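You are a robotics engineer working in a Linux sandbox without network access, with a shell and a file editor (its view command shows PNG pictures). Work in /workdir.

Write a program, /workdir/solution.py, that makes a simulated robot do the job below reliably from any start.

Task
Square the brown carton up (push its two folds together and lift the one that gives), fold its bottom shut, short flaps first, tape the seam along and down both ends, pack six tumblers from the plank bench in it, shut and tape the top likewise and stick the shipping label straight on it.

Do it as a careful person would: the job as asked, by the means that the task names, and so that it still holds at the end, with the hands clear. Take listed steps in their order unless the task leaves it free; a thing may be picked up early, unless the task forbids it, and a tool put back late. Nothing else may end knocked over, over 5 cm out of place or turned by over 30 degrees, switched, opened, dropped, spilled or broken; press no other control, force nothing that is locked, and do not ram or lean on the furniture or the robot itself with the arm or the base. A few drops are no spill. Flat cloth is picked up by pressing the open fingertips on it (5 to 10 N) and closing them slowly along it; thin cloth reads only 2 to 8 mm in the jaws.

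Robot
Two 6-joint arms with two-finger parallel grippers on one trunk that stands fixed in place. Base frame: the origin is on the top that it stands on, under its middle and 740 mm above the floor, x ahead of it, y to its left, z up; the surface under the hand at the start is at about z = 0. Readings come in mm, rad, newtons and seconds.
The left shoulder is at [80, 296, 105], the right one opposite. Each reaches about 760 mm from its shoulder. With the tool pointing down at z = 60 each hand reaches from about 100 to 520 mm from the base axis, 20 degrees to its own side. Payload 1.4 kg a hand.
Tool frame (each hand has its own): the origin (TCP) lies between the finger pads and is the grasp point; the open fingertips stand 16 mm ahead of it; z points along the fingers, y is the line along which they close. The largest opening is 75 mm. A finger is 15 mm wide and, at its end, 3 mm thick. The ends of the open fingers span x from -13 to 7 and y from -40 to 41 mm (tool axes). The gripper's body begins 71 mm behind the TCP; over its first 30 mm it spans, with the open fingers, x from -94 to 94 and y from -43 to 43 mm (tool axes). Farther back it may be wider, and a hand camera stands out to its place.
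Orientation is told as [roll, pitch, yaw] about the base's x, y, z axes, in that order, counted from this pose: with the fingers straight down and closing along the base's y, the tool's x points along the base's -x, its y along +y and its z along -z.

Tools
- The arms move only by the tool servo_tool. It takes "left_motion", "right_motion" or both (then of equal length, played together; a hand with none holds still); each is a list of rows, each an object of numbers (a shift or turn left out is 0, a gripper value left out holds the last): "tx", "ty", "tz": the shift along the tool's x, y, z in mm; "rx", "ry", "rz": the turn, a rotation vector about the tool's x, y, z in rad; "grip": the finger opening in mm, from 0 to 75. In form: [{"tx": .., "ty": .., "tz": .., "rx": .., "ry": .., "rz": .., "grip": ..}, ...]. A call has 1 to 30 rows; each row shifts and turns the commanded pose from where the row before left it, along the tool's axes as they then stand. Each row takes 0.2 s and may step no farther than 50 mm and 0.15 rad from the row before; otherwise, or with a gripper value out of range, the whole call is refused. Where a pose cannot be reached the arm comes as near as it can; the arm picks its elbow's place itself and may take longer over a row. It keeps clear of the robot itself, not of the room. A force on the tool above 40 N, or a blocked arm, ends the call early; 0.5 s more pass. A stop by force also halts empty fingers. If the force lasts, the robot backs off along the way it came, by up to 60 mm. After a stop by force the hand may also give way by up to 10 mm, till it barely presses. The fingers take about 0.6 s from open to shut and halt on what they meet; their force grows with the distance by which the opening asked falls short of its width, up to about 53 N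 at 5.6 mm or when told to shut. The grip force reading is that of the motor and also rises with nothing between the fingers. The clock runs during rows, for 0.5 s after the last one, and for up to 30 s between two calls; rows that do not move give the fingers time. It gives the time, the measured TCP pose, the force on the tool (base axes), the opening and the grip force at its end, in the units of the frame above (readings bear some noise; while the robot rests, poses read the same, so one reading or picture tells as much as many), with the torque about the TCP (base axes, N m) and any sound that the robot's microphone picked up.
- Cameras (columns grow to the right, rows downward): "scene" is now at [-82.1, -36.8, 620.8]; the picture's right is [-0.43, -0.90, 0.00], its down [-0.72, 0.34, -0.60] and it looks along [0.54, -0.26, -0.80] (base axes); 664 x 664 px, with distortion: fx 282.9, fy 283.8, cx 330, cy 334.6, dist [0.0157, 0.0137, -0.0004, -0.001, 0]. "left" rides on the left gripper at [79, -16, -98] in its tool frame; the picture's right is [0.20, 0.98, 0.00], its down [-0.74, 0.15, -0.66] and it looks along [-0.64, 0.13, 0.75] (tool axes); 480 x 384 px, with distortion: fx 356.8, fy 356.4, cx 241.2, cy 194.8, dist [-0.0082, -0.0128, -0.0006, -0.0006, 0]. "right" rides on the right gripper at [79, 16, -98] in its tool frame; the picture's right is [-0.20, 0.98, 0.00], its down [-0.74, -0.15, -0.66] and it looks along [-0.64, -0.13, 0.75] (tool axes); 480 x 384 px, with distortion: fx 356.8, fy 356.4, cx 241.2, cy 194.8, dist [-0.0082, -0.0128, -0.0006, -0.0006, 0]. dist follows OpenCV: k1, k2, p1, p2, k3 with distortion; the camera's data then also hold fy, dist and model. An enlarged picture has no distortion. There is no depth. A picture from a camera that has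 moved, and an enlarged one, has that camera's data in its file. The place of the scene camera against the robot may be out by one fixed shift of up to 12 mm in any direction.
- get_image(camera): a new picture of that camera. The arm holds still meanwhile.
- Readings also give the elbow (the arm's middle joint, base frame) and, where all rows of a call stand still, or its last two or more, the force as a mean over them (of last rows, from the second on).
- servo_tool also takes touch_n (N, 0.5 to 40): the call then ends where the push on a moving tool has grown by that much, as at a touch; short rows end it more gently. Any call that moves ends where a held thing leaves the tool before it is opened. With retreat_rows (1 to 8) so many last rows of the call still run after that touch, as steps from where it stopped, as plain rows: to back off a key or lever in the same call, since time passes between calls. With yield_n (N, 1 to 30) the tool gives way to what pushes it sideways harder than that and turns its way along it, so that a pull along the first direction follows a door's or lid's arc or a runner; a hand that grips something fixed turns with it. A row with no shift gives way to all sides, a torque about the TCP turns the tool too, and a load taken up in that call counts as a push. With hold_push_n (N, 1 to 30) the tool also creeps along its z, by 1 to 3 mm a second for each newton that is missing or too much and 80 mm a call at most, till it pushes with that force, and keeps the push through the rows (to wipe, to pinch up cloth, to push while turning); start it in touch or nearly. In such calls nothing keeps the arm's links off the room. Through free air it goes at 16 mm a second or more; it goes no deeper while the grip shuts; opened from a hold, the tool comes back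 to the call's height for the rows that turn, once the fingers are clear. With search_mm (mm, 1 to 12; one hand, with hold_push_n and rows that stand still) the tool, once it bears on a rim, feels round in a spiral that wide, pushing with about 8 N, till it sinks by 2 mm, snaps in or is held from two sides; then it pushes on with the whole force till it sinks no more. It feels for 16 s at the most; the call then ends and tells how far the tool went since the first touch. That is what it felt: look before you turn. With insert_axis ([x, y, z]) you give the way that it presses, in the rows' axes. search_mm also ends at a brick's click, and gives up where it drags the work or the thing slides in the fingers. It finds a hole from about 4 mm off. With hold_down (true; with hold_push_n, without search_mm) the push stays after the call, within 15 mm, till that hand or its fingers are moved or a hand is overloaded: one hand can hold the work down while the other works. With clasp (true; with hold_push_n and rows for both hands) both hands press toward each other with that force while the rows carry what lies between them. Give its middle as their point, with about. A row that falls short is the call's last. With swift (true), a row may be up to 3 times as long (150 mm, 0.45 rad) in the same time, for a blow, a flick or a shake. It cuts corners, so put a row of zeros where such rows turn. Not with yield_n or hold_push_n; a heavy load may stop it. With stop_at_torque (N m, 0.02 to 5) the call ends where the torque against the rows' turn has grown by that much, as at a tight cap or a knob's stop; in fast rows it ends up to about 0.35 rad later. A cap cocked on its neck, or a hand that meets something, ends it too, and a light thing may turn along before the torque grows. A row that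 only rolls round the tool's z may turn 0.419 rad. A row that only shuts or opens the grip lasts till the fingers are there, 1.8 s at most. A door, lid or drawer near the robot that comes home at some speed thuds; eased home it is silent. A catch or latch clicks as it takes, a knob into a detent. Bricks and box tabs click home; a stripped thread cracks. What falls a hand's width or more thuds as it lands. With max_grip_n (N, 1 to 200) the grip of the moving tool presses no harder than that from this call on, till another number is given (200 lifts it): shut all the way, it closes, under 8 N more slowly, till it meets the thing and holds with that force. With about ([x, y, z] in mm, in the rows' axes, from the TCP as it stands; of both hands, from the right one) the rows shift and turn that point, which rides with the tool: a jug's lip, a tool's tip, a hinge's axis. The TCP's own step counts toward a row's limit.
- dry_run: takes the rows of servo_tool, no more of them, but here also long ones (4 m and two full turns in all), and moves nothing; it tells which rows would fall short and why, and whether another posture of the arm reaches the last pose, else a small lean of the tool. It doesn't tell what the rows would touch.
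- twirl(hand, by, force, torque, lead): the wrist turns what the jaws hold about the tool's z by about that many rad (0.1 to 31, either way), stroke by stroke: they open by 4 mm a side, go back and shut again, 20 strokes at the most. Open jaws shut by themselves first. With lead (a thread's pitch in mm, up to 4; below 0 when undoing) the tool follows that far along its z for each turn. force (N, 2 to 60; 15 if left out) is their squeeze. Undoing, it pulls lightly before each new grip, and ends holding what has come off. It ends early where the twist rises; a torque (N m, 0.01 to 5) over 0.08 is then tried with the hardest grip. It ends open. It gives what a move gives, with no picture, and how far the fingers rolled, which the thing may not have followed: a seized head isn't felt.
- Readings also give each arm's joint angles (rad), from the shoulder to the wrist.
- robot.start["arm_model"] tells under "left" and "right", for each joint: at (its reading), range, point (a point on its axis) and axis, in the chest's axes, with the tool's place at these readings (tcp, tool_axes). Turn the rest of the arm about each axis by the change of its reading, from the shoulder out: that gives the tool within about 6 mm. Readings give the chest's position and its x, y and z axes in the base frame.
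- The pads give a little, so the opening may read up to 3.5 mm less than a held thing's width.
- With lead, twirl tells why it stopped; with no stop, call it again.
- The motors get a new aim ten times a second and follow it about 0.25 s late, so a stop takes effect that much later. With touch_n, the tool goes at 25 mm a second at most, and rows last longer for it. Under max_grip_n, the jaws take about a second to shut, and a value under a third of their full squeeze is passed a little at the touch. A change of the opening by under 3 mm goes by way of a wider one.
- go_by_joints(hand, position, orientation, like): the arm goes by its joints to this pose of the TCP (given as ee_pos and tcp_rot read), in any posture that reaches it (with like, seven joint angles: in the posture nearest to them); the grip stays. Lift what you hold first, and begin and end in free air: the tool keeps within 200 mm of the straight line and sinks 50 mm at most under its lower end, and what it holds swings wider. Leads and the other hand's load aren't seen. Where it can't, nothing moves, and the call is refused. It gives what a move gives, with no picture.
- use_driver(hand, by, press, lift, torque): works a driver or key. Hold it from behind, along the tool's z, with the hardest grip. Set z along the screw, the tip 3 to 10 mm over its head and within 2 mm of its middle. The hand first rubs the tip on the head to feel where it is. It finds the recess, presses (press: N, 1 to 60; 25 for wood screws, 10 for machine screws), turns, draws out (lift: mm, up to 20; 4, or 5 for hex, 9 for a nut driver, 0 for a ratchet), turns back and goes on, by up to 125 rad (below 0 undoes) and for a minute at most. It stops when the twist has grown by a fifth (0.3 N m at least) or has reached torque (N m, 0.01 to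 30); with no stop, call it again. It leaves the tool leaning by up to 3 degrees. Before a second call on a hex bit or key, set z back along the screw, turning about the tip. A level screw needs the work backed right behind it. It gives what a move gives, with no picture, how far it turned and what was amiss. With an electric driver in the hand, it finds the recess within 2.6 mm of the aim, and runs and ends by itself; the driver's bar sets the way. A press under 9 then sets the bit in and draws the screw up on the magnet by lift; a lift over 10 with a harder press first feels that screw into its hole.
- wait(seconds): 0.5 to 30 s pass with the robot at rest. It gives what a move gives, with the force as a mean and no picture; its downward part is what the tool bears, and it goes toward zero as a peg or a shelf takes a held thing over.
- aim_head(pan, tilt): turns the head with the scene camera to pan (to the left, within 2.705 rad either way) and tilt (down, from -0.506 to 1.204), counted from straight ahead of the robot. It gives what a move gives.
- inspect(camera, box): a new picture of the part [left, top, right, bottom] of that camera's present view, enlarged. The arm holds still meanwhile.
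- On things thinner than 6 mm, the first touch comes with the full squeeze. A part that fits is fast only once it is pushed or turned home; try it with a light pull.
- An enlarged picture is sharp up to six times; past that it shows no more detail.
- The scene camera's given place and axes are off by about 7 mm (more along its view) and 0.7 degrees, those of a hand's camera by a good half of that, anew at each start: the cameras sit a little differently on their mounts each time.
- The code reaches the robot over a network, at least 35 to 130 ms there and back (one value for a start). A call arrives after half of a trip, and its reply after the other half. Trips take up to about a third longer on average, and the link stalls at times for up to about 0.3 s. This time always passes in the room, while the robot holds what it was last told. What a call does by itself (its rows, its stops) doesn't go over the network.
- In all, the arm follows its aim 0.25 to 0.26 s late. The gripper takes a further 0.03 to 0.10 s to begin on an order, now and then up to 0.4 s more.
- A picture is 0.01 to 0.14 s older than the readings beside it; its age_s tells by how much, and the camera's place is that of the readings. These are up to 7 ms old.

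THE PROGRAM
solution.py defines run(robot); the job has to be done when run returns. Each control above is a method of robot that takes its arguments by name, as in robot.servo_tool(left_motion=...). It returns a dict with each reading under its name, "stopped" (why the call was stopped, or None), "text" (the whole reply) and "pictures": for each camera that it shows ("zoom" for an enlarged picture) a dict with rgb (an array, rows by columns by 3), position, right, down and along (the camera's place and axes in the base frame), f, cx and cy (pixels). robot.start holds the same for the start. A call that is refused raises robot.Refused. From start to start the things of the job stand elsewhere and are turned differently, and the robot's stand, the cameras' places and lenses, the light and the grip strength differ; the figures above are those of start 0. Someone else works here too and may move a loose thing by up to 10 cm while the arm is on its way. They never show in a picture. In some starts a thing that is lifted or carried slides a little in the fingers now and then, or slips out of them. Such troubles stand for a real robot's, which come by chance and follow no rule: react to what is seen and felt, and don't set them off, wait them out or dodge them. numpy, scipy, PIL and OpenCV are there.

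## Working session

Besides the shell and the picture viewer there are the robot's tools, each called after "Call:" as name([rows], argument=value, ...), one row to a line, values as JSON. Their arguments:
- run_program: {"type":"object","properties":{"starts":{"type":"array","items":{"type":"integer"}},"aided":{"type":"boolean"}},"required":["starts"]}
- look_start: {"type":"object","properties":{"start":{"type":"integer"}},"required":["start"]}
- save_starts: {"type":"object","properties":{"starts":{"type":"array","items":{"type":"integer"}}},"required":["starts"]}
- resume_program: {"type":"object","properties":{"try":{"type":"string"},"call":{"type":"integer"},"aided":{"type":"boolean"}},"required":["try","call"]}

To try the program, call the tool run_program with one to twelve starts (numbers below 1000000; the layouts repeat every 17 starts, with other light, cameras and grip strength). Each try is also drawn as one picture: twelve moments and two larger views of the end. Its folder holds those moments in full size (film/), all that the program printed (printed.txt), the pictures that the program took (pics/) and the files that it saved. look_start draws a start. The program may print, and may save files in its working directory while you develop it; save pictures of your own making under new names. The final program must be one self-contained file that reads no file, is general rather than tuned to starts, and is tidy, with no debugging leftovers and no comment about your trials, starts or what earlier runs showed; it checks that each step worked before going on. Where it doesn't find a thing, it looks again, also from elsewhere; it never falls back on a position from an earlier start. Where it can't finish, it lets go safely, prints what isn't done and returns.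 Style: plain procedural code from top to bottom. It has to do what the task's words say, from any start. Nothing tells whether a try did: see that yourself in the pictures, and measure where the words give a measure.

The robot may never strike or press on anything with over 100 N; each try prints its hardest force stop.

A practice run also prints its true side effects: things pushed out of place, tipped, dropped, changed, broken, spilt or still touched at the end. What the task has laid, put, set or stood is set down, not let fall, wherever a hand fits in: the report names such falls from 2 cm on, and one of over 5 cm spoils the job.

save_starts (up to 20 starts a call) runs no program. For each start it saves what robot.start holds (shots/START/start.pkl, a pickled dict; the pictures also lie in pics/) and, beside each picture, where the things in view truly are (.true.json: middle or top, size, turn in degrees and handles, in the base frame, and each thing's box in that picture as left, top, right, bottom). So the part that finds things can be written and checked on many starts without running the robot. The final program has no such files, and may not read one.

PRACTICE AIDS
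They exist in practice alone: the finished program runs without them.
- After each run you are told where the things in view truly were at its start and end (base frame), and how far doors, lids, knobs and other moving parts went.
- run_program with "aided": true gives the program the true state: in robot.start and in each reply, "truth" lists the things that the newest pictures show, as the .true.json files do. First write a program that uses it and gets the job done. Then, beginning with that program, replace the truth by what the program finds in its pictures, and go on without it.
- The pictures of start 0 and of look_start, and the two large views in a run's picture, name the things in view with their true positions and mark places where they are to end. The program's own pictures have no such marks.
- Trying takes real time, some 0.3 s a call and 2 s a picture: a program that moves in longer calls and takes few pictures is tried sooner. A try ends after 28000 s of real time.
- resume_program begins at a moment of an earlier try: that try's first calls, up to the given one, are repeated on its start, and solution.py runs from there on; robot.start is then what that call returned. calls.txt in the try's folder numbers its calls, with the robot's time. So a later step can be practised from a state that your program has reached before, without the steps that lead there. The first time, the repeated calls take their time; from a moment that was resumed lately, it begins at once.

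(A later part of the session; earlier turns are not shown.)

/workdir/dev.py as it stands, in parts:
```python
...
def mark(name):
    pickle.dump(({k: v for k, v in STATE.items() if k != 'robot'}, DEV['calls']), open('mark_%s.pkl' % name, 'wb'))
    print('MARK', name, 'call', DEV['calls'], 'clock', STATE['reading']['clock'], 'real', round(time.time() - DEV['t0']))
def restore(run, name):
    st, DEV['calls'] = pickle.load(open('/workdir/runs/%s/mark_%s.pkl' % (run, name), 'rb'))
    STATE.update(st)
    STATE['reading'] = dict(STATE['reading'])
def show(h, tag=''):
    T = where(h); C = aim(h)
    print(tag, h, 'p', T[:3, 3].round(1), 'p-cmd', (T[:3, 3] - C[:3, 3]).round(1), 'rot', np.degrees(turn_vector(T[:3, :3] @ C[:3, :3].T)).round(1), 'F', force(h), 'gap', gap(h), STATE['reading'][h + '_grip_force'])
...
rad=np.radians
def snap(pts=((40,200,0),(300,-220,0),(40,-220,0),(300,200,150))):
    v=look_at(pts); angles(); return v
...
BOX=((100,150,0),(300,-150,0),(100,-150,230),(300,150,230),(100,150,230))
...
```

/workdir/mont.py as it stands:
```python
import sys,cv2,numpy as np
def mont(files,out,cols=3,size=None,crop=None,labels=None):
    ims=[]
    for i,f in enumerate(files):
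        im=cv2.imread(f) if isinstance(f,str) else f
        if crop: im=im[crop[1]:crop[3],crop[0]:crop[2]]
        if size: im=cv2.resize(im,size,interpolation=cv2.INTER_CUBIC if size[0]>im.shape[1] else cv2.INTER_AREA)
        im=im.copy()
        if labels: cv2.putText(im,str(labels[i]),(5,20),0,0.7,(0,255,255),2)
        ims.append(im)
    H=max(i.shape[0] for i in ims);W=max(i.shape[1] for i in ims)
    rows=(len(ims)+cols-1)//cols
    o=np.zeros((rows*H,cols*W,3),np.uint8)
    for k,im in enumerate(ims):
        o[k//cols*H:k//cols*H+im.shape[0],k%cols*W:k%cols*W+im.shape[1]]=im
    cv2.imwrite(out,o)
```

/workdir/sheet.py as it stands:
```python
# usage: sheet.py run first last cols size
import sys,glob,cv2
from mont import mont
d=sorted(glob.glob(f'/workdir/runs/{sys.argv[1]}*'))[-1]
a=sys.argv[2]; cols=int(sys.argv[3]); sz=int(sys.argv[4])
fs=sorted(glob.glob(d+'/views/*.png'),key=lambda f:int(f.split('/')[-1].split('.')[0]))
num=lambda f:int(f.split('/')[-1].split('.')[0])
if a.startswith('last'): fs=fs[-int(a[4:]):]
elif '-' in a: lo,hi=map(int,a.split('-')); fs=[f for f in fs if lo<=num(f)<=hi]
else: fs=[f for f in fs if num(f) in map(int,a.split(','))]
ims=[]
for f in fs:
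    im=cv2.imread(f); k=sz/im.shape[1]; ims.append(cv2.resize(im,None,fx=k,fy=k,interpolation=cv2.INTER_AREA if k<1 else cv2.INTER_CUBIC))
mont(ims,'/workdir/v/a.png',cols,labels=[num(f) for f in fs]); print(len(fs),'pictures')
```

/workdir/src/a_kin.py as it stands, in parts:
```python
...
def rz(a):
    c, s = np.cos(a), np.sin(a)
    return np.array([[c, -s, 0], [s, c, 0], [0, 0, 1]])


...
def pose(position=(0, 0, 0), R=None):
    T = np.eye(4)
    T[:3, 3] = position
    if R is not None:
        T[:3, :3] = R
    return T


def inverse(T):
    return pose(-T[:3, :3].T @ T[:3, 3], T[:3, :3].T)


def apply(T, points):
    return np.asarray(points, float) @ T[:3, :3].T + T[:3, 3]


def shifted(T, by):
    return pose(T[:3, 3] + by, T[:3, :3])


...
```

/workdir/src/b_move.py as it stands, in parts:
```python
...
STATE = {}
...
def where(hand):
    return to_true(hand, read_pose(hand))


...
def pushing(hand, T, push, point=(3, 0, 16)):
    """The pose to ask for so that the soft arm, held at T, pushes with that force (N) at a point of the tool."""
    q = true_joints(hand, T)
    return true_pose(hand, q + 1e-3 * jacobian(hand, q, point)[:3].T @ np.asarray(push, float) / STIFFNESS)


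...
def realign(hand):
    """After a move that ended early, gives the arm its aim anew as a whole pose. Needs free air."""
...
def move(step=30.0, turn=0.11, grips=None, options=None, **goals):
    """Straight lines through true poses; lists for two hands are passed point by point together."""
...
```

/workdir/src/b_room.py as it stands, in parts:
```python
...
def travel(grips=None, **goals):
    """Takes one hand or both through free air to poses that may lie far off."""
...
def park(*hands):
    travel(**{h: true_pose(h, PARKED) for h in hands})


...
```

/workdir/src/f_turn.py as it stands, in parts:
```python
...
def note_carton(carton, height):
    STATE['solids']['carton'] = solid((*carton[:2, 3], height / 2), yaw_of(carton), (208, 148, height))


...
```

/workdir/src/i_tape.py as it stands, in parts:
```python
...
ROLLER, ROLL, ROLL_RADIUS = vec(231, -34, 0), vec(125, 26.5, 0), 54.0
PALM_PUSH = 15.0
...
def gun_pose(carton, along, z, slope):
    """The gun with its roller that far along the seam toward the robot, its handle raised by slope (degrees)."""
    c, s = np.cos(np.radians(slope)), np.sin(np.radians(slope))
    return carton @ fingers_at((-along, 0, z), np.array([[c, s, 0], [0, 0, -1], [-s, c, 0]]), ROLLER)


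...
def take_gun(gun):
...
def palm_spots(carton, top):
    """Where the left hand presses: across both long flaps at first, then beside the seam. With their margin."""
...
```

View /workdir/v/a.png

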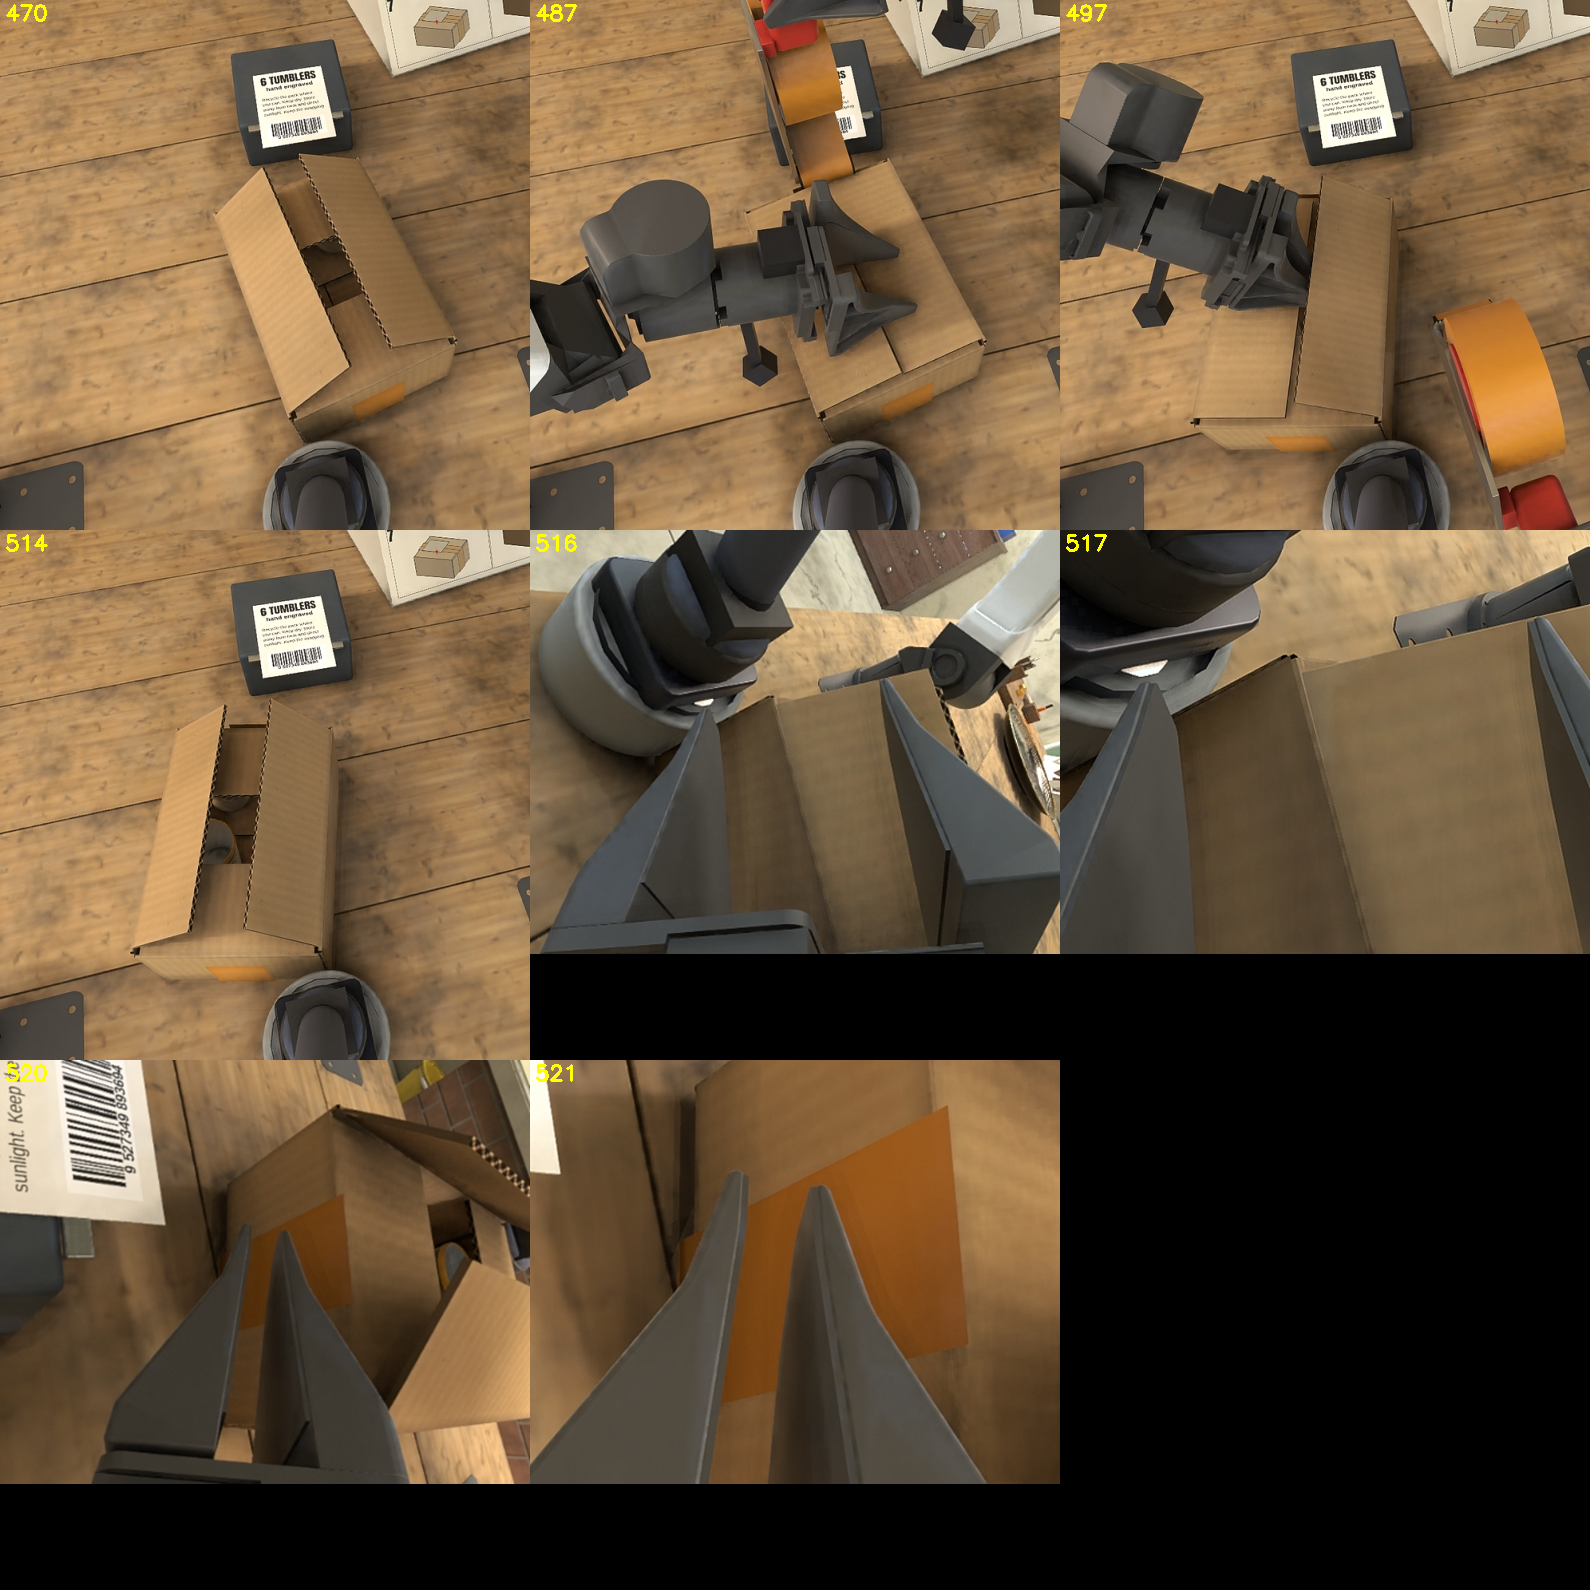

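```bash
cd /workdir; head -12 runs/031_start2/printed.txt | cut -c1-170; cat > e.py <<'EOF'
def experiment():
    restore('047_start2','end'); STATE['astray']={'left'}; realign('left'); show('left')
    C=STATE['C']; top=97
    take_gun(pose((87,-527,29),rz(rad(15)))); 
    grip=STATE['gun grip']; roller=apply(inverse(grip),ROLLER)
    def roll(y,*stations,slope=60):
        for along,z,down in stations:
            move(step=8,turn=0.06,right=pushing('right',gun_pose(C@pose((0,y,0)),along,top+z,slope)@grip,-down*Z,roller))
            G=inverse(C)@where('right')@inverse(grip)
            print((along,z,down),apply(G,ROLLER).round(1)-top*Z,STATE['reading'].get('heard'))
    travel(right=gun_pose(C@pose((0,-45,0)),-85,top+40,60)@grip); mark('ready')
    print('threshold')
    roll(-45,(-85,12,0),(-85,12,1),(-75,12,1),(-75,12,2),(-65,12,2),(-65,12,3),(-55,12,3),(-55,12,4),(-45,12,4),(-45,12,6),(-35,12,6),(-25,12,6),(-15,12,6),(-5,12,6))
    print('gap 15'); roll(-45,(-5,20,0),(10,20,0),(10,12,6),(20,12,6))
    print('gap 30'); roll(-45,(20,20,0),(50,20,0),(50,12,6),(60,12,6))
    print('back'); roll(-45,(50,12,6),(65,12,6),(75,12,6),(85,12,6))
    print('lift'); roll(-45,(85,20,0),(85,40,0),(85,60,0),(85,80,0)); snap(BOX)
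    print('from bare card'); roll(45,(0,60,0),(0,12,0),(0,12,6),(10,12,6),(20,12,6),(30,12,6),(40,12,6),(40,20,0),(40,80,0),(-70,60,0)); snap(BOX)
    print('over old tape'); roll(45,(-70,12,0),(-70,12,6),*[(a,12,6) for a in range(-55,90,14)],(85,60,0)); snap(BOX)
EOF
./b | grep -v None
```

```text
 left p [180.4 -88.7 171. ] p-cmd [  9.5 -31.5  85.5] rot [-16.9  -4.7  -0.2] F [-0.7  1.3 10.8] gap 50.3 0.6
   C=([207,-3,116.0],-179,90) Fb=87.7 I=([208,-75,156.0],-179,None) K=90.2 Kb=90.3 Lb=90.0 R=89.8 Rb=90.0
MARK held call 179 clock 343.8 real 66
 roller [315.5 -69.9 112.1] elev 89.3 lean 0.6 F [-1.3  2.3 -8.5] gap 21.9 []
   C=([207,-3,116.0],-179,90) Fb=87.7 I=([208,-75,156.0],-179,None) K=90.2 Kb=90.3 Lb=90.0 R=89.8 Rb=90.0
 roller [315.2 -69.5 151.1] elev 89.4 lean 0.5 F [ 0.1  1.3 -7.3] gap 21.9 ['heard: rip']
   C=([207,-3,116.0],-179,90) Fb=87.7 I=([208,-75,156.0],-179,None) K=90.2 Kb=90.3 Lb=90.0 R=89.8 Rb=90.0
 roller [316.7 -78.5 160.8] elev 85.8 lean 2.6 F [ 3.8 -2.  -1.2] gap 21.9 ['heard: rip']
   C=([207,-3,116.0],-179,90) Fb=87.7 I=([208,-75,156.0],-179,None) K=90.2 Kb=90.3 Lb=90.0 R=89.8 Rb=90.0
 roller [307.9 -76.4 168.4] elev 81.7 lean 1.8 F [ 0.3  1.  -7. ] gap 21.9 []
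   C=([207,-3,116.0],-179,90) Fb=87.7 I=([208,-75,156.0],-179,None) K=90.2 Kb=90.3 Lb=90.0 R=89.8 Rb=90.0
MARK started call 187 clock 354.2 real 85
MARK ready call 532 clock 1027.1000000000001 real 1
threshold
gap 15
gap 30
back
lift
from bare card
over old tape
   call 585 right room 7 (row 2/2)
   call 586 right room -3 (row 2/2)
   call 587 right room -10 (row 2/2)
   call 588 right room -12 (row 13/13)
MARK end call 589 clock 1105.2999999999977 real 3
```

Call:
resume_program(try="047_start2", call=524, aided=true)

```text
start 2: the program ran to its end; ended at 1104 s after 66 calls; force stops 0; side effects: tape gun is still touched; picture: runs/051_start2/film.png
truly, at the start (base frame, mm): tumbler middle [269.0, 6.0, 29.0], turned -106.0 degrees; brown carton inside top [144.0, -153.0, 74.0], turned -86.0 degrees; tumbler middle [337.0, 95.0, 29.0], turned -98.0 degrees; tumbler middle [184.0, 84.0, 29.0], turned -82.0 degrees; tumbler middle [309.0, 208.0, 29.0], turned -109.0 degrees; tumbler middle [212.0, 179.0, 29.0], turned -66.0 degrees; tumbler middle [186.0, 9.0, 29.0], turned -96.0 degrees; shipping label middle [384.0, -43.0, 75.0], turned -92.0 degrees; brown carton back top flap middle [275.0, -283.0, 11.0], turned to 0.0 degrees (shut 90.0, open 0.0); carton leaflet middle [591.0, -367.0, 133.0], turned -81.0 degrees; brown carton back wall middle [194.0, -289.0, 11.0], turned to 178.0 degrees (shut 90.0, open 0.0); brown carton front top flap middle [264.0, -143.0, 2.0], turned to 0.0 degrees (shut 90.0, open 0.0); brown carton left top flap middle [258.0, -114.0, 8.0], turned to 0.0 degrees (shut 90.0, open 0.0); label feeder middle [417.0, -45.0, 38.0], turned -92.0 degrees; red tape gun middle [173.0, -487.0, 29.0], turned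 15.0 degrees; brown carton left wall middle [181.0, -120.0, 8.0], turned to 2.0 degrees (shut 90.0, open 0.0)
truly, at the end (base frame, mm): brown carton middle [177.0, 33.0, 47.0], turned 13.0 degrees; tumbler middle [403.0, 362.0, 29.0], turned -66.0 degrees; shipping label middle [384.0, -43.0, 75.0], turned -92.0 degrees; red tape gun middle [74.0, -19.0, 288.0], turned 12.0 degrees; brown carton left top flap middle [128.0, -51.0, 91.0], turned to 89.6 degrees (shut 90.0, open 0.0); brown carton front top flap middle [184.0, -1.0, 94.0], turned to 89.7 degrees (shut 90.0, open 0.0); brown carton left wall middle [93.0, -59.0, 49.0], turned to 89.8 degrees (shut 90.0, open 0.0); brown carton back top flap middle [200.0, -71.0, 96.0], turned to 89.7 degrees (shut 90.0, open 0.0); brown carton right top flap middle [257.0, -22.0, 91.0], turned to 89.6 degrees (shut 90.0, open 0.0); brown carton back wall middle [208.0, -107.0, 50.0], turned to 90.2 degrees (shut 90.0, open 0.0); brown carton front bottom flap middle [185.0, -3.0, 2.0], turned to 88.8 degrees (shut 90.0, open 0.0); brown carton right wall middle [292.0, -15.0, 49.0], turned to 89.8 degrees (shut 90.0, open 0.0)
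truly, parts that move: brown carton back top flap turns from 90 (shut) to 0 (open) degrees: 0 at the start, 0 to 89.9 on the way, 89.7 at the end; brown carton back wall turns from 90 (shut) to 0 (open) degrees: 178 at the start, 90.2 to 178 on the way, 90.2 at the end; brown carton front top flap turns from 90 (shut) to 0 (open) degrees: 0 at the start, 0 to 89.8 on the way, 89.7 at the end; brown carton left top flap turns from 90 (shut) to 0 (open) degrees: 0 at the start, 0 to 89.7 on the way, 89.6 at the end; brown carton left wall turns from 90 (shut) to 0 (open) degrees: 2 at the start, 2 to 89.8 on the way, 89.8 at the end; brown carton right top flap turns from 90 (shut) to 0 (open) degrees: 89.7 at the start, 89.6 to 89.7 on the way, 89.6 at the end; brown carton front bottom flap turns from 90 (shut) to 0 (open) degrees: 88.7 at the start, 88.7 to 88.8 on the way, 88.8 at the end; brown carton right wall turns from 90 (shut) to 0 (open) degrees: 89.8 at the start, 89.8 to 89.8 on the way, 89.8 at the end
.9 -1.8 -1.1] rot [ 0.7  0.5 -0.5] F [ 0.1 -1.5 -4.4] gap 50.0 0.0
      short [-5. -0. -4.]      short [-1. -0. -0.]MARK ready call 533 clock 1029.1 real 54
threshold
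(-85, 12, 0) [ 92.  -47.   16.7] None
(-85, 12, 1) [ 91.3 -46.5  15.6] None
(-75, 12, 1) [ 82.3 -45.1  15.8] None
(-75, 12, 2) [ 80.9 -45.4  15.3] None
(-65, 12, 2) [ 72.9 -45.4  15.7] None
(-65, 12, 3) [ 71.6 -45.6  14.8] None
(-55, 12, 3) [ 62.9 -46.   15. ] None
(-55, 12, 4) [ 61.1 -46.4  14.5] None
(-45, 12, 4) [ 52.2 -46.2  14.4] None
(-45, 12, 6) [ 51.  -46.7  12.7] None
(-35, 12, 6) [ 41.  -46.8  11.6] None
(-25, 12, 6) [ 29.8 -47.5  11.5] None
(-15, 12, 6) [ 20.5 -47.9  11.5] None
(-5, 12, 6) [ 12.2 -47.7  11.7] None
gap 15
(-5, 20, 0) [  4.2 -46.   18.2] None
(10, 20, 0) [-10.1 -46.4  18.8] None
(10, 12, 6) [-12.8 -46.3  11.9] None
(20, 12, 6) [-15.  -47.3  11.8] None
gap 30
(20, 20, 0) [-17.7 -45.9  17. ] None
(50, 20, 0) [-51.  -46.1  18.2] None
(50, 12, 6) [-49.7 -47.6  11.9] None
(60, 12, 6) [-51.  -49.1  12.2] None
back
(50, 12, 6) [-49.6 -47.3  12.1] None
(65, 12, 6) [-57.3 -48.4  12.4] None
(75, 12, 6) [-64.2 -49.2  13.5] None
(85, 12, 6) [-74.6 -48.8  14.4] None
lift
(85, 20, 0) [-87.2 -43.9  17.4] None
(85, 40, 0) [-87.6 -48.3  33.4] None
(85, 60, 0) [-87.8 -49.2  53.2] None
(85, 80, 0) [-87.3 -47.6  74.1] None
   C=([177,33,47.0],13,89) Fb=88.7 Ft=89.7 K=90.2 Kt=89.9 L=89.8 Lt=89.7 R=89.8 Rt=89.7
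from bare card
(0, 60, 0) [-5.7 38.8 53.1] None
(0, 12, 0) [ 0.3 46.5 18.8] None
(0, 12, 6) [ 0.8 44.4 14.5] None
(10, 12, 6) [-2.3 44.7 15.3] None
(20, 12, 6) [-10.   42.8  15.1] None
(30, 12, 6) [-19.   42.8  14.9] None
(40, 12, 6) [-29.5  42.4  15. ] None
(40, 20, 0) [-35.6  44.   19. ] None
(40, 80, 0) [-39.9  39.9  71.9] None
(-70, 60, 0) [64.  38.5 49. ] None
   C=([177,33,47.0],13,89) Fb=88.8 Ft=89.7 K=90.2 Kt=89.8 L=89.8 Lt=89.7 R=89.8 Rt=89.7
over old tape
(-70, 12, 0) [73.6 45.5 17.5] None
(-70, 12, 6) [72.2 43.  14.2] None
(-55, 12, 6) [64.5 43.6 14.1] None
(-41, 12, 6) [52.5 42.8 14.6] None
(-27, 12, 6) [37.1 43.6 14.8] None
(-13, 12, 6) [22.6 43.  14.7] None
(1, 12, 6) [ 8.9 42.4 15.4] None
(15, 12, 6) [-3.6 42.5 15.4] None
(29, 12, 6) [-17.   43.3  14.9] None
(43, 12, 6) [-31.4  43.2  14.1] None
(57, 12, 6) [-45.4  42.2  14.6] None
(71, 12, 6) [-58.7  42.7  14.2] None
(85, 12, 6) [-71.2  42.2  14.6] None
(85, 60, 0) [-86.7  39.3  51.5] None
   C=([177,33,47.0],13,89) Fb=88.8 Ft=89.7 K=90.2 Kt=89.7 L=89.8 Lt=89.6 R=89.8 Rt=89.6
MARK end call 590 clock 1103.8 real 171
```

```bash
cd /workdir; python3 sheet.py 051 last3 3 600
```

```text
3 pictures
```

View /workdir/v/a.png

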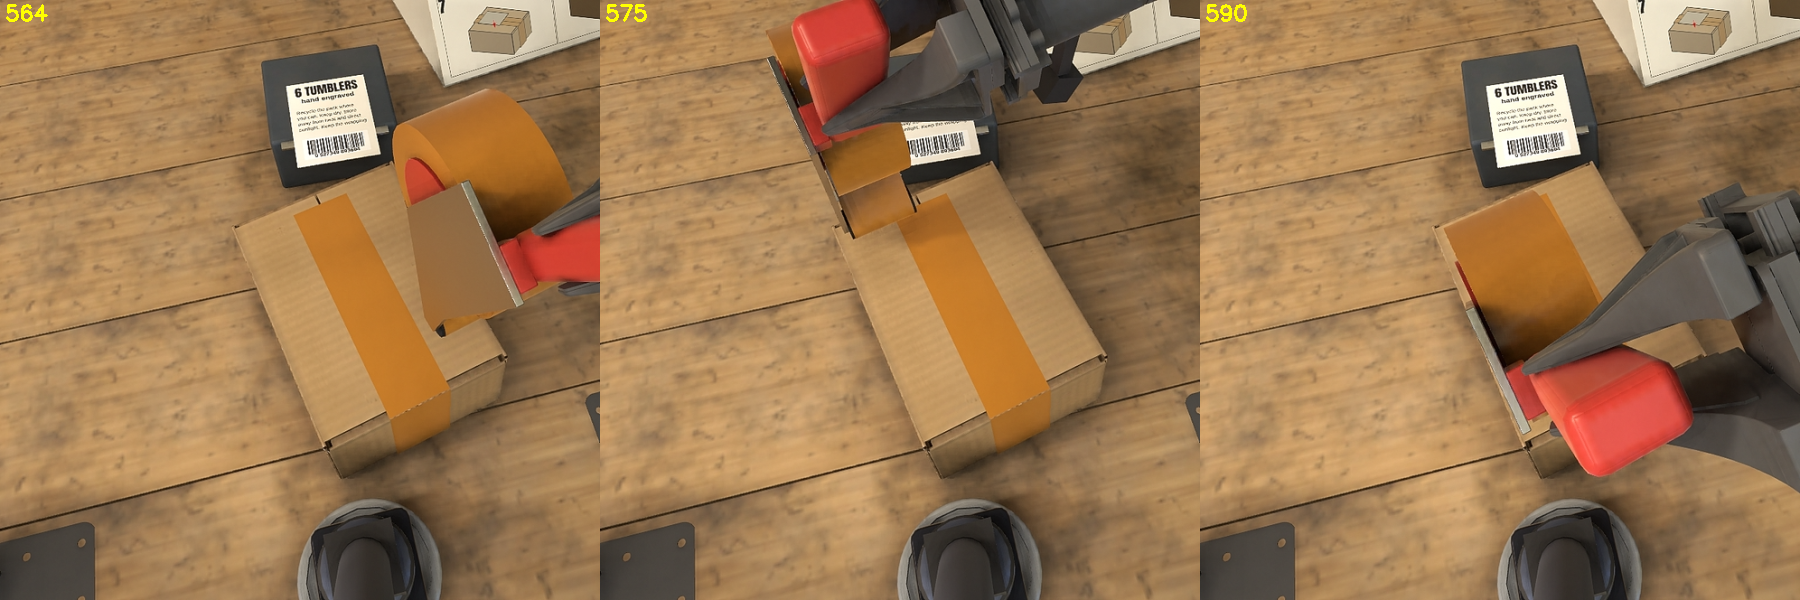

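```bash
cd /workdir; cat > e.py <<'EOF'
def experiment():
    restore('050_start2','ready')
    carton=C=STATE['C']; top=97
    grip, forward = STATE['gun grip'], carton[:3, 0]
    roller = apply(inverse(grip), ROLLER)
    _, across, beside = palm_spots(carton, top)
    off=[0]
    def roll(*stations):
        for along,z,slope,onward,down in stations:
            move(step=8,turn=0.06,right=pushing('right',gun_pose(carton,along+off[0],top+z,slope)@grip,-onward*carton[:3,0]-down*Z,roller))
            G=inverse(carton)@where('right')@inverse(grip); p=apply(G,ROLLER)-top*Z
            print((along,z,slope,onward,down),p.round(1),STATE['reading'].get('heard') or '')
        return p
    def press(T, down, ahead=0, z=0, y=0):
        return pushing('left', shifted(T, z * Z+y*carton[:3,1]), ahead * forward - down * Z, (7, 0, 0 if T is across else 16))
    travel({'left': 50}, left=shifted(across, 75 * Z))
    move(step=10, left=[press(across, 2, z=30), press(across, 4), press(across, 4,y=14), press(across, PALM_PUSH,y=14), press(across, PALM_PUSH, 2,y=14)]); snap(BOX)
    note_carton(carton, top)
    travel(right=gun_pose(carton, -128, top + 40, 88) @ grip); mark('above')
    roll((-128,-42,88,0,0),(-116,-42,88,0,0),(-116,-42,88,1.5,0),(-116,-42,88,5.5,0))
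    roll(*[(-116,z,88,5.5,-0.5) for z in (-32,-22,-12,-4)])
    p=roll((-116,-4,88,1.5,0)); off[0]=115-p[0]; print('offset',off)
    roll((-116,8,88,1.5,-1),(-108,17,88,0.5,-1),(-92,17,88,0,0),(-92,12,88,0.5,3),(-88,12,88,0.5,5.5),(-70,12,88,0.5,5.5),(-48,12,88,0.5,5.5)); snap(BOX); off[0]=0
    move(step=12, left=[press(across, 2,y=14), press(across, 0, z=20)])
    move(step=12, grips={'left': 10}, left=[press(beside, 0, z=25), press(beside, 4), press(beside, PALM_PUSH)]); mark('anchored')
    print('gap 22'); roll((-45,20,80,0,0),(-23,20,75,0,0),(-23,12,75,0,5),(-10,12,70,1,5))
    print('gap 32'); roll((-10,20,70,0,0),(22,20,60,0,0),(22,12,60,0,5),(35,12,55,1,5))
    print('low force'); roll((35,12,55,1,2.5),(60,12,45,1,2.5),(75,12,40,1,2.5),(75,12,40,1,5),(95,12,35,1,5))
    roll((102, 12, 30, 1, 4.5), (112, 12, 30, 1, 1), (126, 8, 30, 0, 0), (126, -11, 30, 0, 0))
    move(left=press(beside, PALM_PUSH, -2))
    roll((116, -11, 30, -3, 0), (116, -12, 30, -6, 0.5),*[(116,z,30,-6,0.7) for z in (-25,-35,-41,-47,-53,-59)]); snap(BOX)
    roll(*[(116, -59, slope, -4, 0) for slope in (42, 52)],(135, -53, 50, 0, 0), (145, 30, 55, 0, 0))
    move(step=15, left=[press(beside, 2), press(beside, 0, z=60)]); park('left'); snap(BOX)
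EOF
./b | grep -v '^('
```

```text
   call 478 left room -24 (row 25/25)
MARK above call 481 clock 913.0 real 3
offset [np.float64(18.74206253046742)]
   call 499 left room -20 (row 1/14)
MARK anchored call 500 clock 941.8000000000001 real 3
gap 22
gap 32
low force
   call 516 right room 7 (row 2/2)
   call 517 right room 7 (row 3/3)
   call 526 right room 6 (row 1/1)
   call 528 right room 6 (row 1/5)
MARK end call 534 clock 993.4000000000001 real 5
```

Call:
resume_program(try="050_start2", call=476, aided=true)

```text
start 2: the program ran to its end; ended at 992 s after 58 calls; force stops 0; side effects: tape gun is still touched; picture: runs/052_start2/film.png
truly, at the start (base frame, mm): tumbler middle [269.0, 6.0, 29.0], turned -106.0 degrees; brown carton inside top [144.0, -153.0, 74.0], turned -86.0 degrees; tumbler middle [337.0, 95.0, 29.0], turned -98.0 degrees; tumbler middle [184.0, 84.0, 29.0], turned -82.0 degrees; tumbler middle [309.0, 208.0, 29.0], turned -109.0 degrees; tumbler middle [212.0, 179.0, 29.0], turned -66.0 degrees; tumbler middle [186.0, 9.0, 29.0], turned -96.0 degrees; shipping label middle [384.0, -43.0, 75.0], turned -92.0 degrees; brown carton back top flap middle [275.0, -283.0, 11.0], turned to 0.0 degrees (shut 90.0, open 0.0); carton leaflet middle [591.0, -367.0, 133.0], turned -81.0 degrees; brown carton back wall middle [194.0, -289.0, 11.0], turned to 178.0 degrees (shut 90.0, open 0.0); brown carton front top flap middle [264.0, -143.0, 2.0], turned to 0.0 degrees (shut 90.0, open 0.0); brown carton left top flap middle [258.0, -114.0, 8.0], turned to 0.0 degrees (shut 90.0, open 0.0); label feeder middle [417.0, -45.0, 38.0], turned -92.0 degrees; red tape gun middle [173.0, -487.0, 29.0], turned 15.0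 degrees; brown carton left wall middle [181.0, -120.0, 8.0], turned to 2.0 degrees (shut 90.0, open 0.0)
truly, at the end (base frame, mm): brown carton middle [164.0, 43.0, 47.0], turned 8.0 degrees; tumbler middle [403.0, 362.0, 29.0], turned -66.0 degrees; shipping label middle [384.0, -43.0, 75.0], turned -92.0 degrees; red tape gun middle [-9.0, -78.0, 264.0], turned 11.0 degrees; brown carton left top flap middle [109.0, -37.0, 90.0], turned to 90.0 degrees (shut 90.0, open 0.0); brown carton left wall middle [74.0, -43.0, 49.0], turned to 89.7 degrees (shut 90.0, open 0.0); brown carton back top flap middle [180.0, -63.0, 95.0], turned to 90.0 degrees (shut 90.0, open 0.0); brown carton front top flap middle [169.0, 8.0, 93.0], turned to 90.3 degrees (shut 90.0, open 0.0); brown carton back wall middle [185.0, -99.0, 50.0], turned to 90.3 degrees (shut 90.0, open 0.0); brown carton right top flap middle [240.0, -18.0, 90.0], turned to 90.0 degrees (shut 90.0, open 0.0); brown carton back bottom flap middle [180.0, -65.0, 3.0], turned to 89.1 degrees (shut 90.0, open 0.0); brown carton right wall middle [275.0, -14.0, 49.0], turned to 89.7 degrees (shut 90.0, open 0.0); brown carton right bottom flap middle [240.0, -19.0, 7.0], turned to 89.6 degrees (shut 90.0, open 0.0)
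truly, parts that move: brown carton back top flap turns from 90 (shut) to 0 (open) degrees: 0 at the start, 0 to 90.3 on the way, 90 at the end; brown carton back wall turns from 90 (shut) to 0 (open) degrees: 178 at the start, 90.2 to 178 on the way, 90.3 at the end; brown carton front top flap turns from 90 (shut) to 0 (open) degrees: 0 at the start, 0 to 90.3 on the way, 90.3 at the end; brown carton left top flap turns from 90 (shut) to 0 (open) degrees: 0 at the start, 0 to 90 on the way, 90 at the end; brown carton left wall turns from 90 (shut) to 0 (open) degrees: 2 at the start, 2 to 89.8 on the way, 89.7 at the end; brown carton right top flap turns from 90 (shut) to 0 (open) degrees: 87 at the start, 87 to 90 on the way, 90 at the end; brown carton front bottom flap turns from 90 (shut) to 0 (open) degrees: 88.3 at the start, 88.3 to 89.1 on the way, 89.1 at the end; brown carton back bottom flap turns from 90 (shut) to 0 (open) degrees: 88.9 at the start, 88.7 to 89.1 on the way, 89.1 at the end
=89.8 Rb=89.6 Rt=90.0
MARK above call 481 clock 915.2 real 66
(-128, -42, 88, 0, 0) [127.2  -2.2 -44.7] 
(-116, -42, 88, 0, 0) [117.1  -2.6 -43.7] 
(-116, -42, 88, 1.5, 0) [110.1  -2.6 -43.7] 
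(-116, -42, 88, 5.5, 0) [104.   -3.  -45.3] rip
(-116, -32, 88, 5.5, -0.5) [104.   -4.7 -38.3] rip
(-116, -22, 88, 5.5, -0.5) [103.9  -4.3 -25.5] 
(-116, -12, 88, 5.5, -0.5) [103.9  -4.8 -16.9] rip
(-116, -4, 88, 5.5, -0.5) [103.8  -4.1  -8.6] 
(-116, -4, 88, 1.5, 0) [108.1  -3.   -6.6] 
offset [np.float64(6.881693696023234)]
(-116, 8, 88, 1.5, -1) [101.2  -1.8   6.3] 
(-108, 17, 88, 0.5, -1) [96.2 -0.2 16.2] 
(-92, 17, 88, 0, 0) [85.4 -2.8 17.9] 
(-92, 12, 88, 0.5, 3) [79.3 -2.4 11.8] rip
(-88, 12, 88, 0.5, 5.5) [77.4 -2.7 11.1] 
(-70, 12, 88, 0.5, 5.5) [63.2 -0.9 11.3] rip
(-48, 12, 88, 0.5, 5.5) [42.9 -0.9 11.7] rip
   C=([161,42,49.0],7,90) Fb=88.8 Ft=89.9 K=90.2 Kb=88.8 Kt=90.3 L=89.8 Lt=90.0 R=89.8 Rb=89.6 Rt=90.0
MARK anchored call 500 clock 942.9 real 122
gap 22
(-45, 20, 80, 0, 0) [43.7 -2.5 19.3] 
(-23, 20, 75, 0, 0) [22.8 -2.1 18.9] 
(-23, 12, 75, 0, 5) [17.9 -4.1 12.7] 
(-10, 12, 70, 1, 5) [ 4.4 -0.1 12.6] rip
gap 32
(-10, 20, 70, 0, 0) [ 8.  -0.9 15.4] 
(22, 20, 60, 0, 0) [-23.   -3.4  15.6] 
(22, 12, 60, 0, 5) [-21.5  -4.4  10.8] 
(35, 12, 55, 1, 5) [-33.5  -0.9  11.4] 
low force
(35, 12, 55, 1, 2.5) [-35.3  -0.1  11.8] 
(60, 12, 45, 1, 2.5) [-62.3   2.4  12. ] 
(75, 12, 40, 1, 2.5) [-78.2   2.8  12.1] 
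(75, 12, 40, 1, 5) [-79.1   2.9  11.1] 
(95, 12, 35, 1, 5) [-95.1   1.5  11.6] snap
(102, 12, 30, 1, 4.5) [-101.6    1.6   11.5] 
(112, 12, 30, 1, 1) [-112.4    2.1   10.4] 
(126, 8, 30, 0, 0) [-124.4    1.4    4.1] 
(126, -11, 30, 0, 0) [-125.     1.7  -13.7] 
(116, -11, 30, -3, 0) [-121.4   -0.1  -14.6] 
(116, -12, 30, -6, 0.5) [-119.3   -0.9  -16.2] 
(116, -25, 30, -6, 0.7) [-119.9    1.5  -30.5] 
(116, -35, 30, -6, 0.7) [-120.3    2.   -39.6] 
(116, -41, 30, -6, 0.7) [-120.2    1.6  -46.3] 
(116, -47, 30, -6, 0.7) [-119.3    2.   -50.5] 
(116, -53, 30, -6, 0.7) [-117.1    1.7  -55.1] 
(116, -59, 30, -6, 0.7) [-116.     1.2  -59.1] 
   C=([164,43,47.0],8,89) Fb=89.1 Ft=90.3 K=90.3 Kb=89.1 Kt=90.1 L=89.7 Lt=89.9 R=89.7 Rb=89.6 Rt=89.9
(116, -59, 42, -4, 0) [-114.2   -0.   -61.8] 
(116, -59, 52, -4, 0) [-115.     2.   -58.2] 
(135, -53, 50, 0, 0) [-132.9   -1.6  -58.2] 
(145, 30, 55, 0, 0) [-144.5   -1.3   26.5] 
   C=([164,43,47.0],8,89) Fb=89.1 Ft=90.3 K=90.3 Kb=89.1 Kt=90.0 L=89.7 Lt=90.0 R=89.7 Rb=89.6 Rt=90.0
MARK end call 534 clock 992.3 real 217
```

```bash
cd /workdir; python3 sheet.py 052 last3 3 600
```

```text
3 pictures
```

View /workdir/v/a.png

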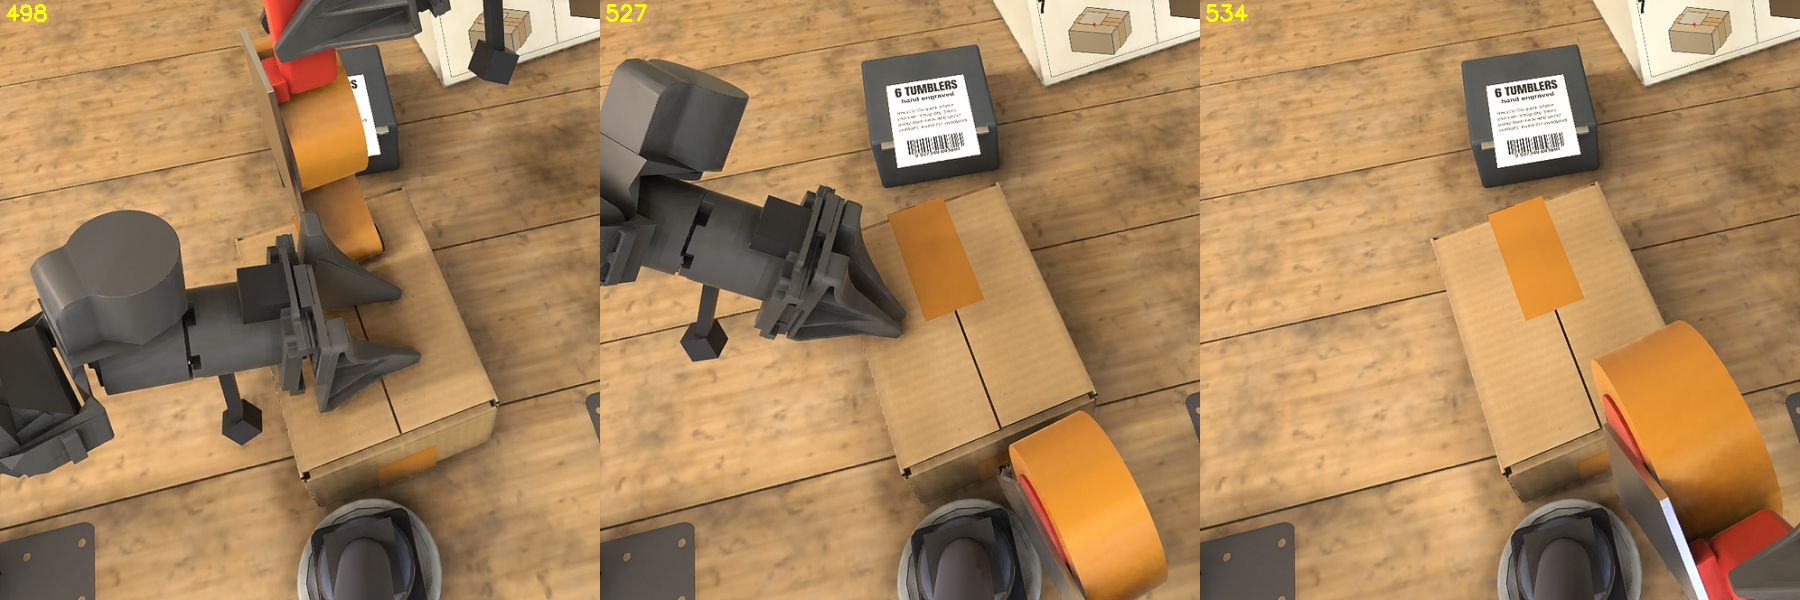

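```bash
cd /workdir; python3 - <<'EOF'
s=open('e.py').read()
s=s.replace("[press(across, 2, z=30), press(across, 4), press(across, 4,y=14), press(across, PALM_PUSH,y=14),","[press(across, 1, z=45), press(across, 1,z=22,y=12), press(across, 1,z=10,y=14),press(across, 4,y=14), press(across, PALM_PUSH,y=14),")
s=s.replace("roll((-128,-42,88,0,0),(-116,-42,88,0,0),(-116,-42,88,1.5,0),(-116,-42,88,5.5,0))","roll((-128,-66,88,0,0),(-116,-66,88,0,0),(-116,-62,88,1.5,-0.5),(-116,-58,88,3,-1),(-116,-52,88,5.5,-1))")
s=s.replace("for z in (-32,-22,-12,-4)","for z in (-45,-38,-31,-22,-12,-4)")
s=s.replace("print('gap 22'); roll((-45,20,80,0,0),(-23,20,75,0,0),(-23,12,75,0,5),(-10,12,70,1,5))","roll((-20,12,75,1,5),(-10,12,70,1,5))")
s=s.replace("(-25,-35,-41,-47,-53,-59)","(-25,-33,-39,-45,-51,-57,-63)").replace("(116, -59, slope","(116, -63, slope")
open('e.py','w').write(s)
EOF
./b | grep -v '^('
```

```text
   call 478 left room -24 (row 24/24)
MARK above call 481 clock 912.8 real 2
offset [np.float64(18.74206253046742)]
   call 502 left room -20 (row 1/14)
MARK anchored call 503 clock 944.6999999999999 real 3
gap 32
low force
   call 517 right room 7 (row 2/2)
   call 518 right room 7 (row 3/3)
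   call 527 right room 7 (row 1/1)
   call 528 right room 4 (row 1/1)
   call 530 right room 5 (row 1/5)
MARK end call 536 clock 994.1999999999999 real 5
```

Call:
resume_program(try="050_start2", call=476, aided=true)

```text
start 2: the program ran to its end; ended at 992 s after 60 calls; force stops 0; side effects: tape gun is still touched; picture: runs/053_start2/film.png
truly, at the start (base frame, mm): tumbler middle [269.0, 6.0, 29.0], turned -106.0 degrees; brown carton inside top [144.0, -153.0, 74.0], turned -86.0 degrees; tumbler middle [337.0, 95.0, 29.0], turned -98.0 degrees; tumbler middle [184.0, 84.0, 29.0], turned -82.0 degrees; tumbler middle [309.0, 208.0, 29.0], turned -109.0 degrees; tumbler middle [212.0, 179.0, 29.0], turned -66.0 degrees; tumbler middle [186.0, 9.0, 29.0], turned -96.0 degrees; shipping label middle [384.0, -43.0, 75.0], turned -92.0 degrees; brown carton back top flap middle [275.0, -283.0, 11.0], turned to 0.0 degrees (shut 90.0, open 0.0); carton leaflet middle [591.0, -367.0, 133.0], turned -81.0 degrees; brown carton back wall middle [194.0, -289.0, 11.0], turned to 178.0 degrees (shut 90.0, open 0.0); brown carton front top flap middle [264.0, -143.0, 2.0], turned to 0.0 degrees (shut 90.0, open 0.0); brown carton left top flap middle [258.0, -114.0, 8.0], turned to 0.0 degrees (shut 90.0, open 0.0); label feeder middle [417.0, -45.0, 38.0], turned -92.0 degrees; red tape gun middle [173.0, -487.0, 29.0], turned 15.0 degrees; brown carton left wall middle [181.0, -120.0, 8.0], turned to 2.0 degrees (shut 90.0, open 0.0)
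truly, at the end (base frame, mm): brown carton middle [165.0, 36.0, 47.0], turned 10.0 degrees; tumbler middle [403.0, 362.0, 29.0], turned -66.0 degrees; shipping label middle [384.0, -43.0, 75.0], turned -92.0 degrees; red tape gun middle [-9.0, -77.0, 263.0], turned 11.0 degrees; brown carton left top flap middle [112.0, -45.0, 91.0], turned to 89.7 degrees (shut 90.0, open 0.0); brown carton left wall middle [77.0, -52.0, 49.0], turned to 89.7 degrees (shut 90.0, open 0.0); brown carton back top flap middle [183.0, -69.0, 95.0], turned to 89.8 degrees (shut 90.0, open 0.0); brown carton front top flap middle [171.0, 2.0, 94.0], turned to 89.4 degrees (shut 90.0, open 0.0); brown carton back wall middle [190.0, -105.0, 50.0], turned to 90.3 degrees (shut 90.0, open 0.0); brown carton right top flap middle [242.0, -23.0, 91.0], turned to 89.7 degrees (shut 90.0, open 0.0); brown carton right wall middle [277.0, -17.0, 49.0], turned to 89.7 degrees (shut 90.0, open 0.0)
truly, parts that move: brown carton back top flap turns from 90 (shut) to 0 (open) degrees: 0 at the start, 0 to 90.3 on the way, 89.8 at the end; brown carton back wall turns from 90 (shut) to 0 (open) degrees: 178 at the start, 90.2 to 178 on the way, 90.3 at the end; brown carton front top flap turns from 90 (shut) to 0 (open) degrees: 0 at the start, 0 to 89.4 on the way, 89.4 at the end; brown carton left top flap turns from 90 (shut) to 0 (open) degrees: 0 at the start, 0 to 90 on the way, 89.7 at the end; brown carton left wall turns from 90 (shut) to 0 (open) degrees: 2 at the start, 2 to 89.8 on the way, 89.7 at the end; brown carton right top flap turns from 90 (shut) to 0 (open) degrees: 87 at the start, 87 to 90 on the way, 89.7 at the end; brown carton back bottom flap turns from 90 (shut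) to 0 (open) degrees: 88.8 at the start, 88.7 to 89.1 on the way, 89.1 at the end; brown carton front bottom flap turns from 90 (shut) to 0 (open) degrees: 88.3 at the start, 88.3 to 89.1 on the way, 89.1 at the end
8, 3, -1) [110.    0.6 -56.4] 
(-116, -52, 88, 5.5, -1) [104.7  -2.6 -52.1] rip
(-116, -45, 88, 5.5, -0.5) [105.   -2.1 -49.3] 
(-116, -38, 88, 5.5, -0.5) [105.   -3.3 -43.2] snap, rip
(-116, -31, 88, 5.5, -0.5) [104.6  -3.2 -37. ] 
(-116, -22, 88, 5.5, -0.5) [104.2  -4.  -25.8] 
(-116, -12, 88, 5.5, -0.5) [104.7  -4.2 -16.5] rip
(-116, -4, 88, 5.5, -0.5) [104.1  -4.5  -9. ] 
(-116, -4, 88, 1.5, 0) [108.7  -3.1  -7. ] 
offset [np.float64(6.271025153192312)]
(-116, 8, 88, 1.5, -1) [101.7  -1.8   7.1] 
(-108, 17, 88, 0.5, -1) [97.  -1.3 15.3] 
(-92, 17, 88, 0, 0) [85.6 -1.7 16.6] 
(-92, 12, 88, 0.5, 3) [80.7  0.1 15.4] rip
(-88, 12, 88, 0.5, 5.5) [80.1 -0.6 14.6] 
(-70, 12, 88, 0.5, 5.5) [67.8 -0.2 14.9] rip
(-48, 12, 88, 0.5, 5.5) [46.   0.5 15.1] rip
   C=([161,37,48.0],8,89) Fb=88.8 Ft=86.0 K=90.2 Kb=88.9 Kt=90.3 L=89.8 Lt=90.0 R=89.8 Rb=89.6 Rt=90.0
MARK anchored call 503 clock 945.1 real 83
(-20, 12, 75, 1, 5) [12.8 -0.  12.4] rip, rip
(-10, 12, 70, 1, 5) [ 4.5  0.8 12.7] rip
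gap 32
(-10, 20, 70, 0, 0) [ 6.6 -1.7 15.6] 
(22, 20, 60, 0, 0) [-23.1  -2.6  16.7] 
(22, 12, 60, 0, 5) [-22.4  -3.4  11.1] rip
(35, 12, 55, 1, 5) [-36.8  -1.2  11.4] rip
low force
(35, 12, 55, 1, 2.5) [-38.2   0.4  11.7] 
(60, 12, 45, 1, 2.5) [-61.9   2.5  11.9] rip
(75, 12, 40, 1, 2.5) [-77.5   1.2  12.1] rip
(75, 12, 40, 1, 5) [-77.8   2.5  11.8] 
(95, 12, 35, 1, 5) [-95.6   1.9  11.8] rip
(102, 12, 30, 1, 4.5) [-102.     1.2   11.5] 
(112, 12, 30, 1, 1) [-120.1    4.8    3. ] 
(126, 8, 30, 0, 0) [-124.4    0.4    3.1] 
(126, -11, 30, 0, 0) [-126.1    1.   -13.6] 
(116, -11, 30, -3, 0) [-119.6   -0.2  -13.7] rip
(116, -12, 30, -6, 0.5) [-117.4   -0.1  -17.7] rip
(116, -25, 30, -6, 0.7) [-118.5   -0.9  -28.6] 
(116, -33, 30, -6, 0.7) [-118.8   -0.8  -36.7] rip
(116, -39, 30, -6, 0.7) [-119.1   -0.8  -43.5] 
(116, -45, 30, -6, 0.7) [-119.3    0.1  -50.4] snap, rip
(116, -51, 30, -6, 0.7) [-118.9    1.5  -53.1] 
(116, -57, 30, -6, 0.7) [-117.2    0.5  -58.3] 
(116, -63, 30, -6, 0.7) [-113.1   -1.7  -64.5] 
   C=([165,36,47.0],10,89) Fb=89.0 Ft=89.4 I=([177,-35,9.0],10,None) K=90.3 Kb=89.1 Kt=89.9 L=89.7 Lt=89.7 R=89.7 Rb=89.6 Rt=89.7
(116, -63, 42, -4, 0) [-112.1   -2.9  -66.1] 
(116, -63, 52, -4, 0) [-113.6    0.6  -61.1] 
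(135, -53, 50, 0, 0) [-132.3   -1.1  -57.2] snap
(145, 30, 55, 0, 0) [-145.    -1.    26.3] 
   C=([165,36,47.0],10,89) Fb=89.1 Ft=89.4 I=([177,-35,9.0],10,None) K=90.3 Kb=89.1 Kt=89.8 L=89.7 Lt=89.7 R=89.7 Rb=89.6 Rt=89.7
MARK end call 536 clock 992.2 real 160
```

```bash
cd /workdir; python3 sheet.py 053 last3 3 600
```

```text
3 pictures
```

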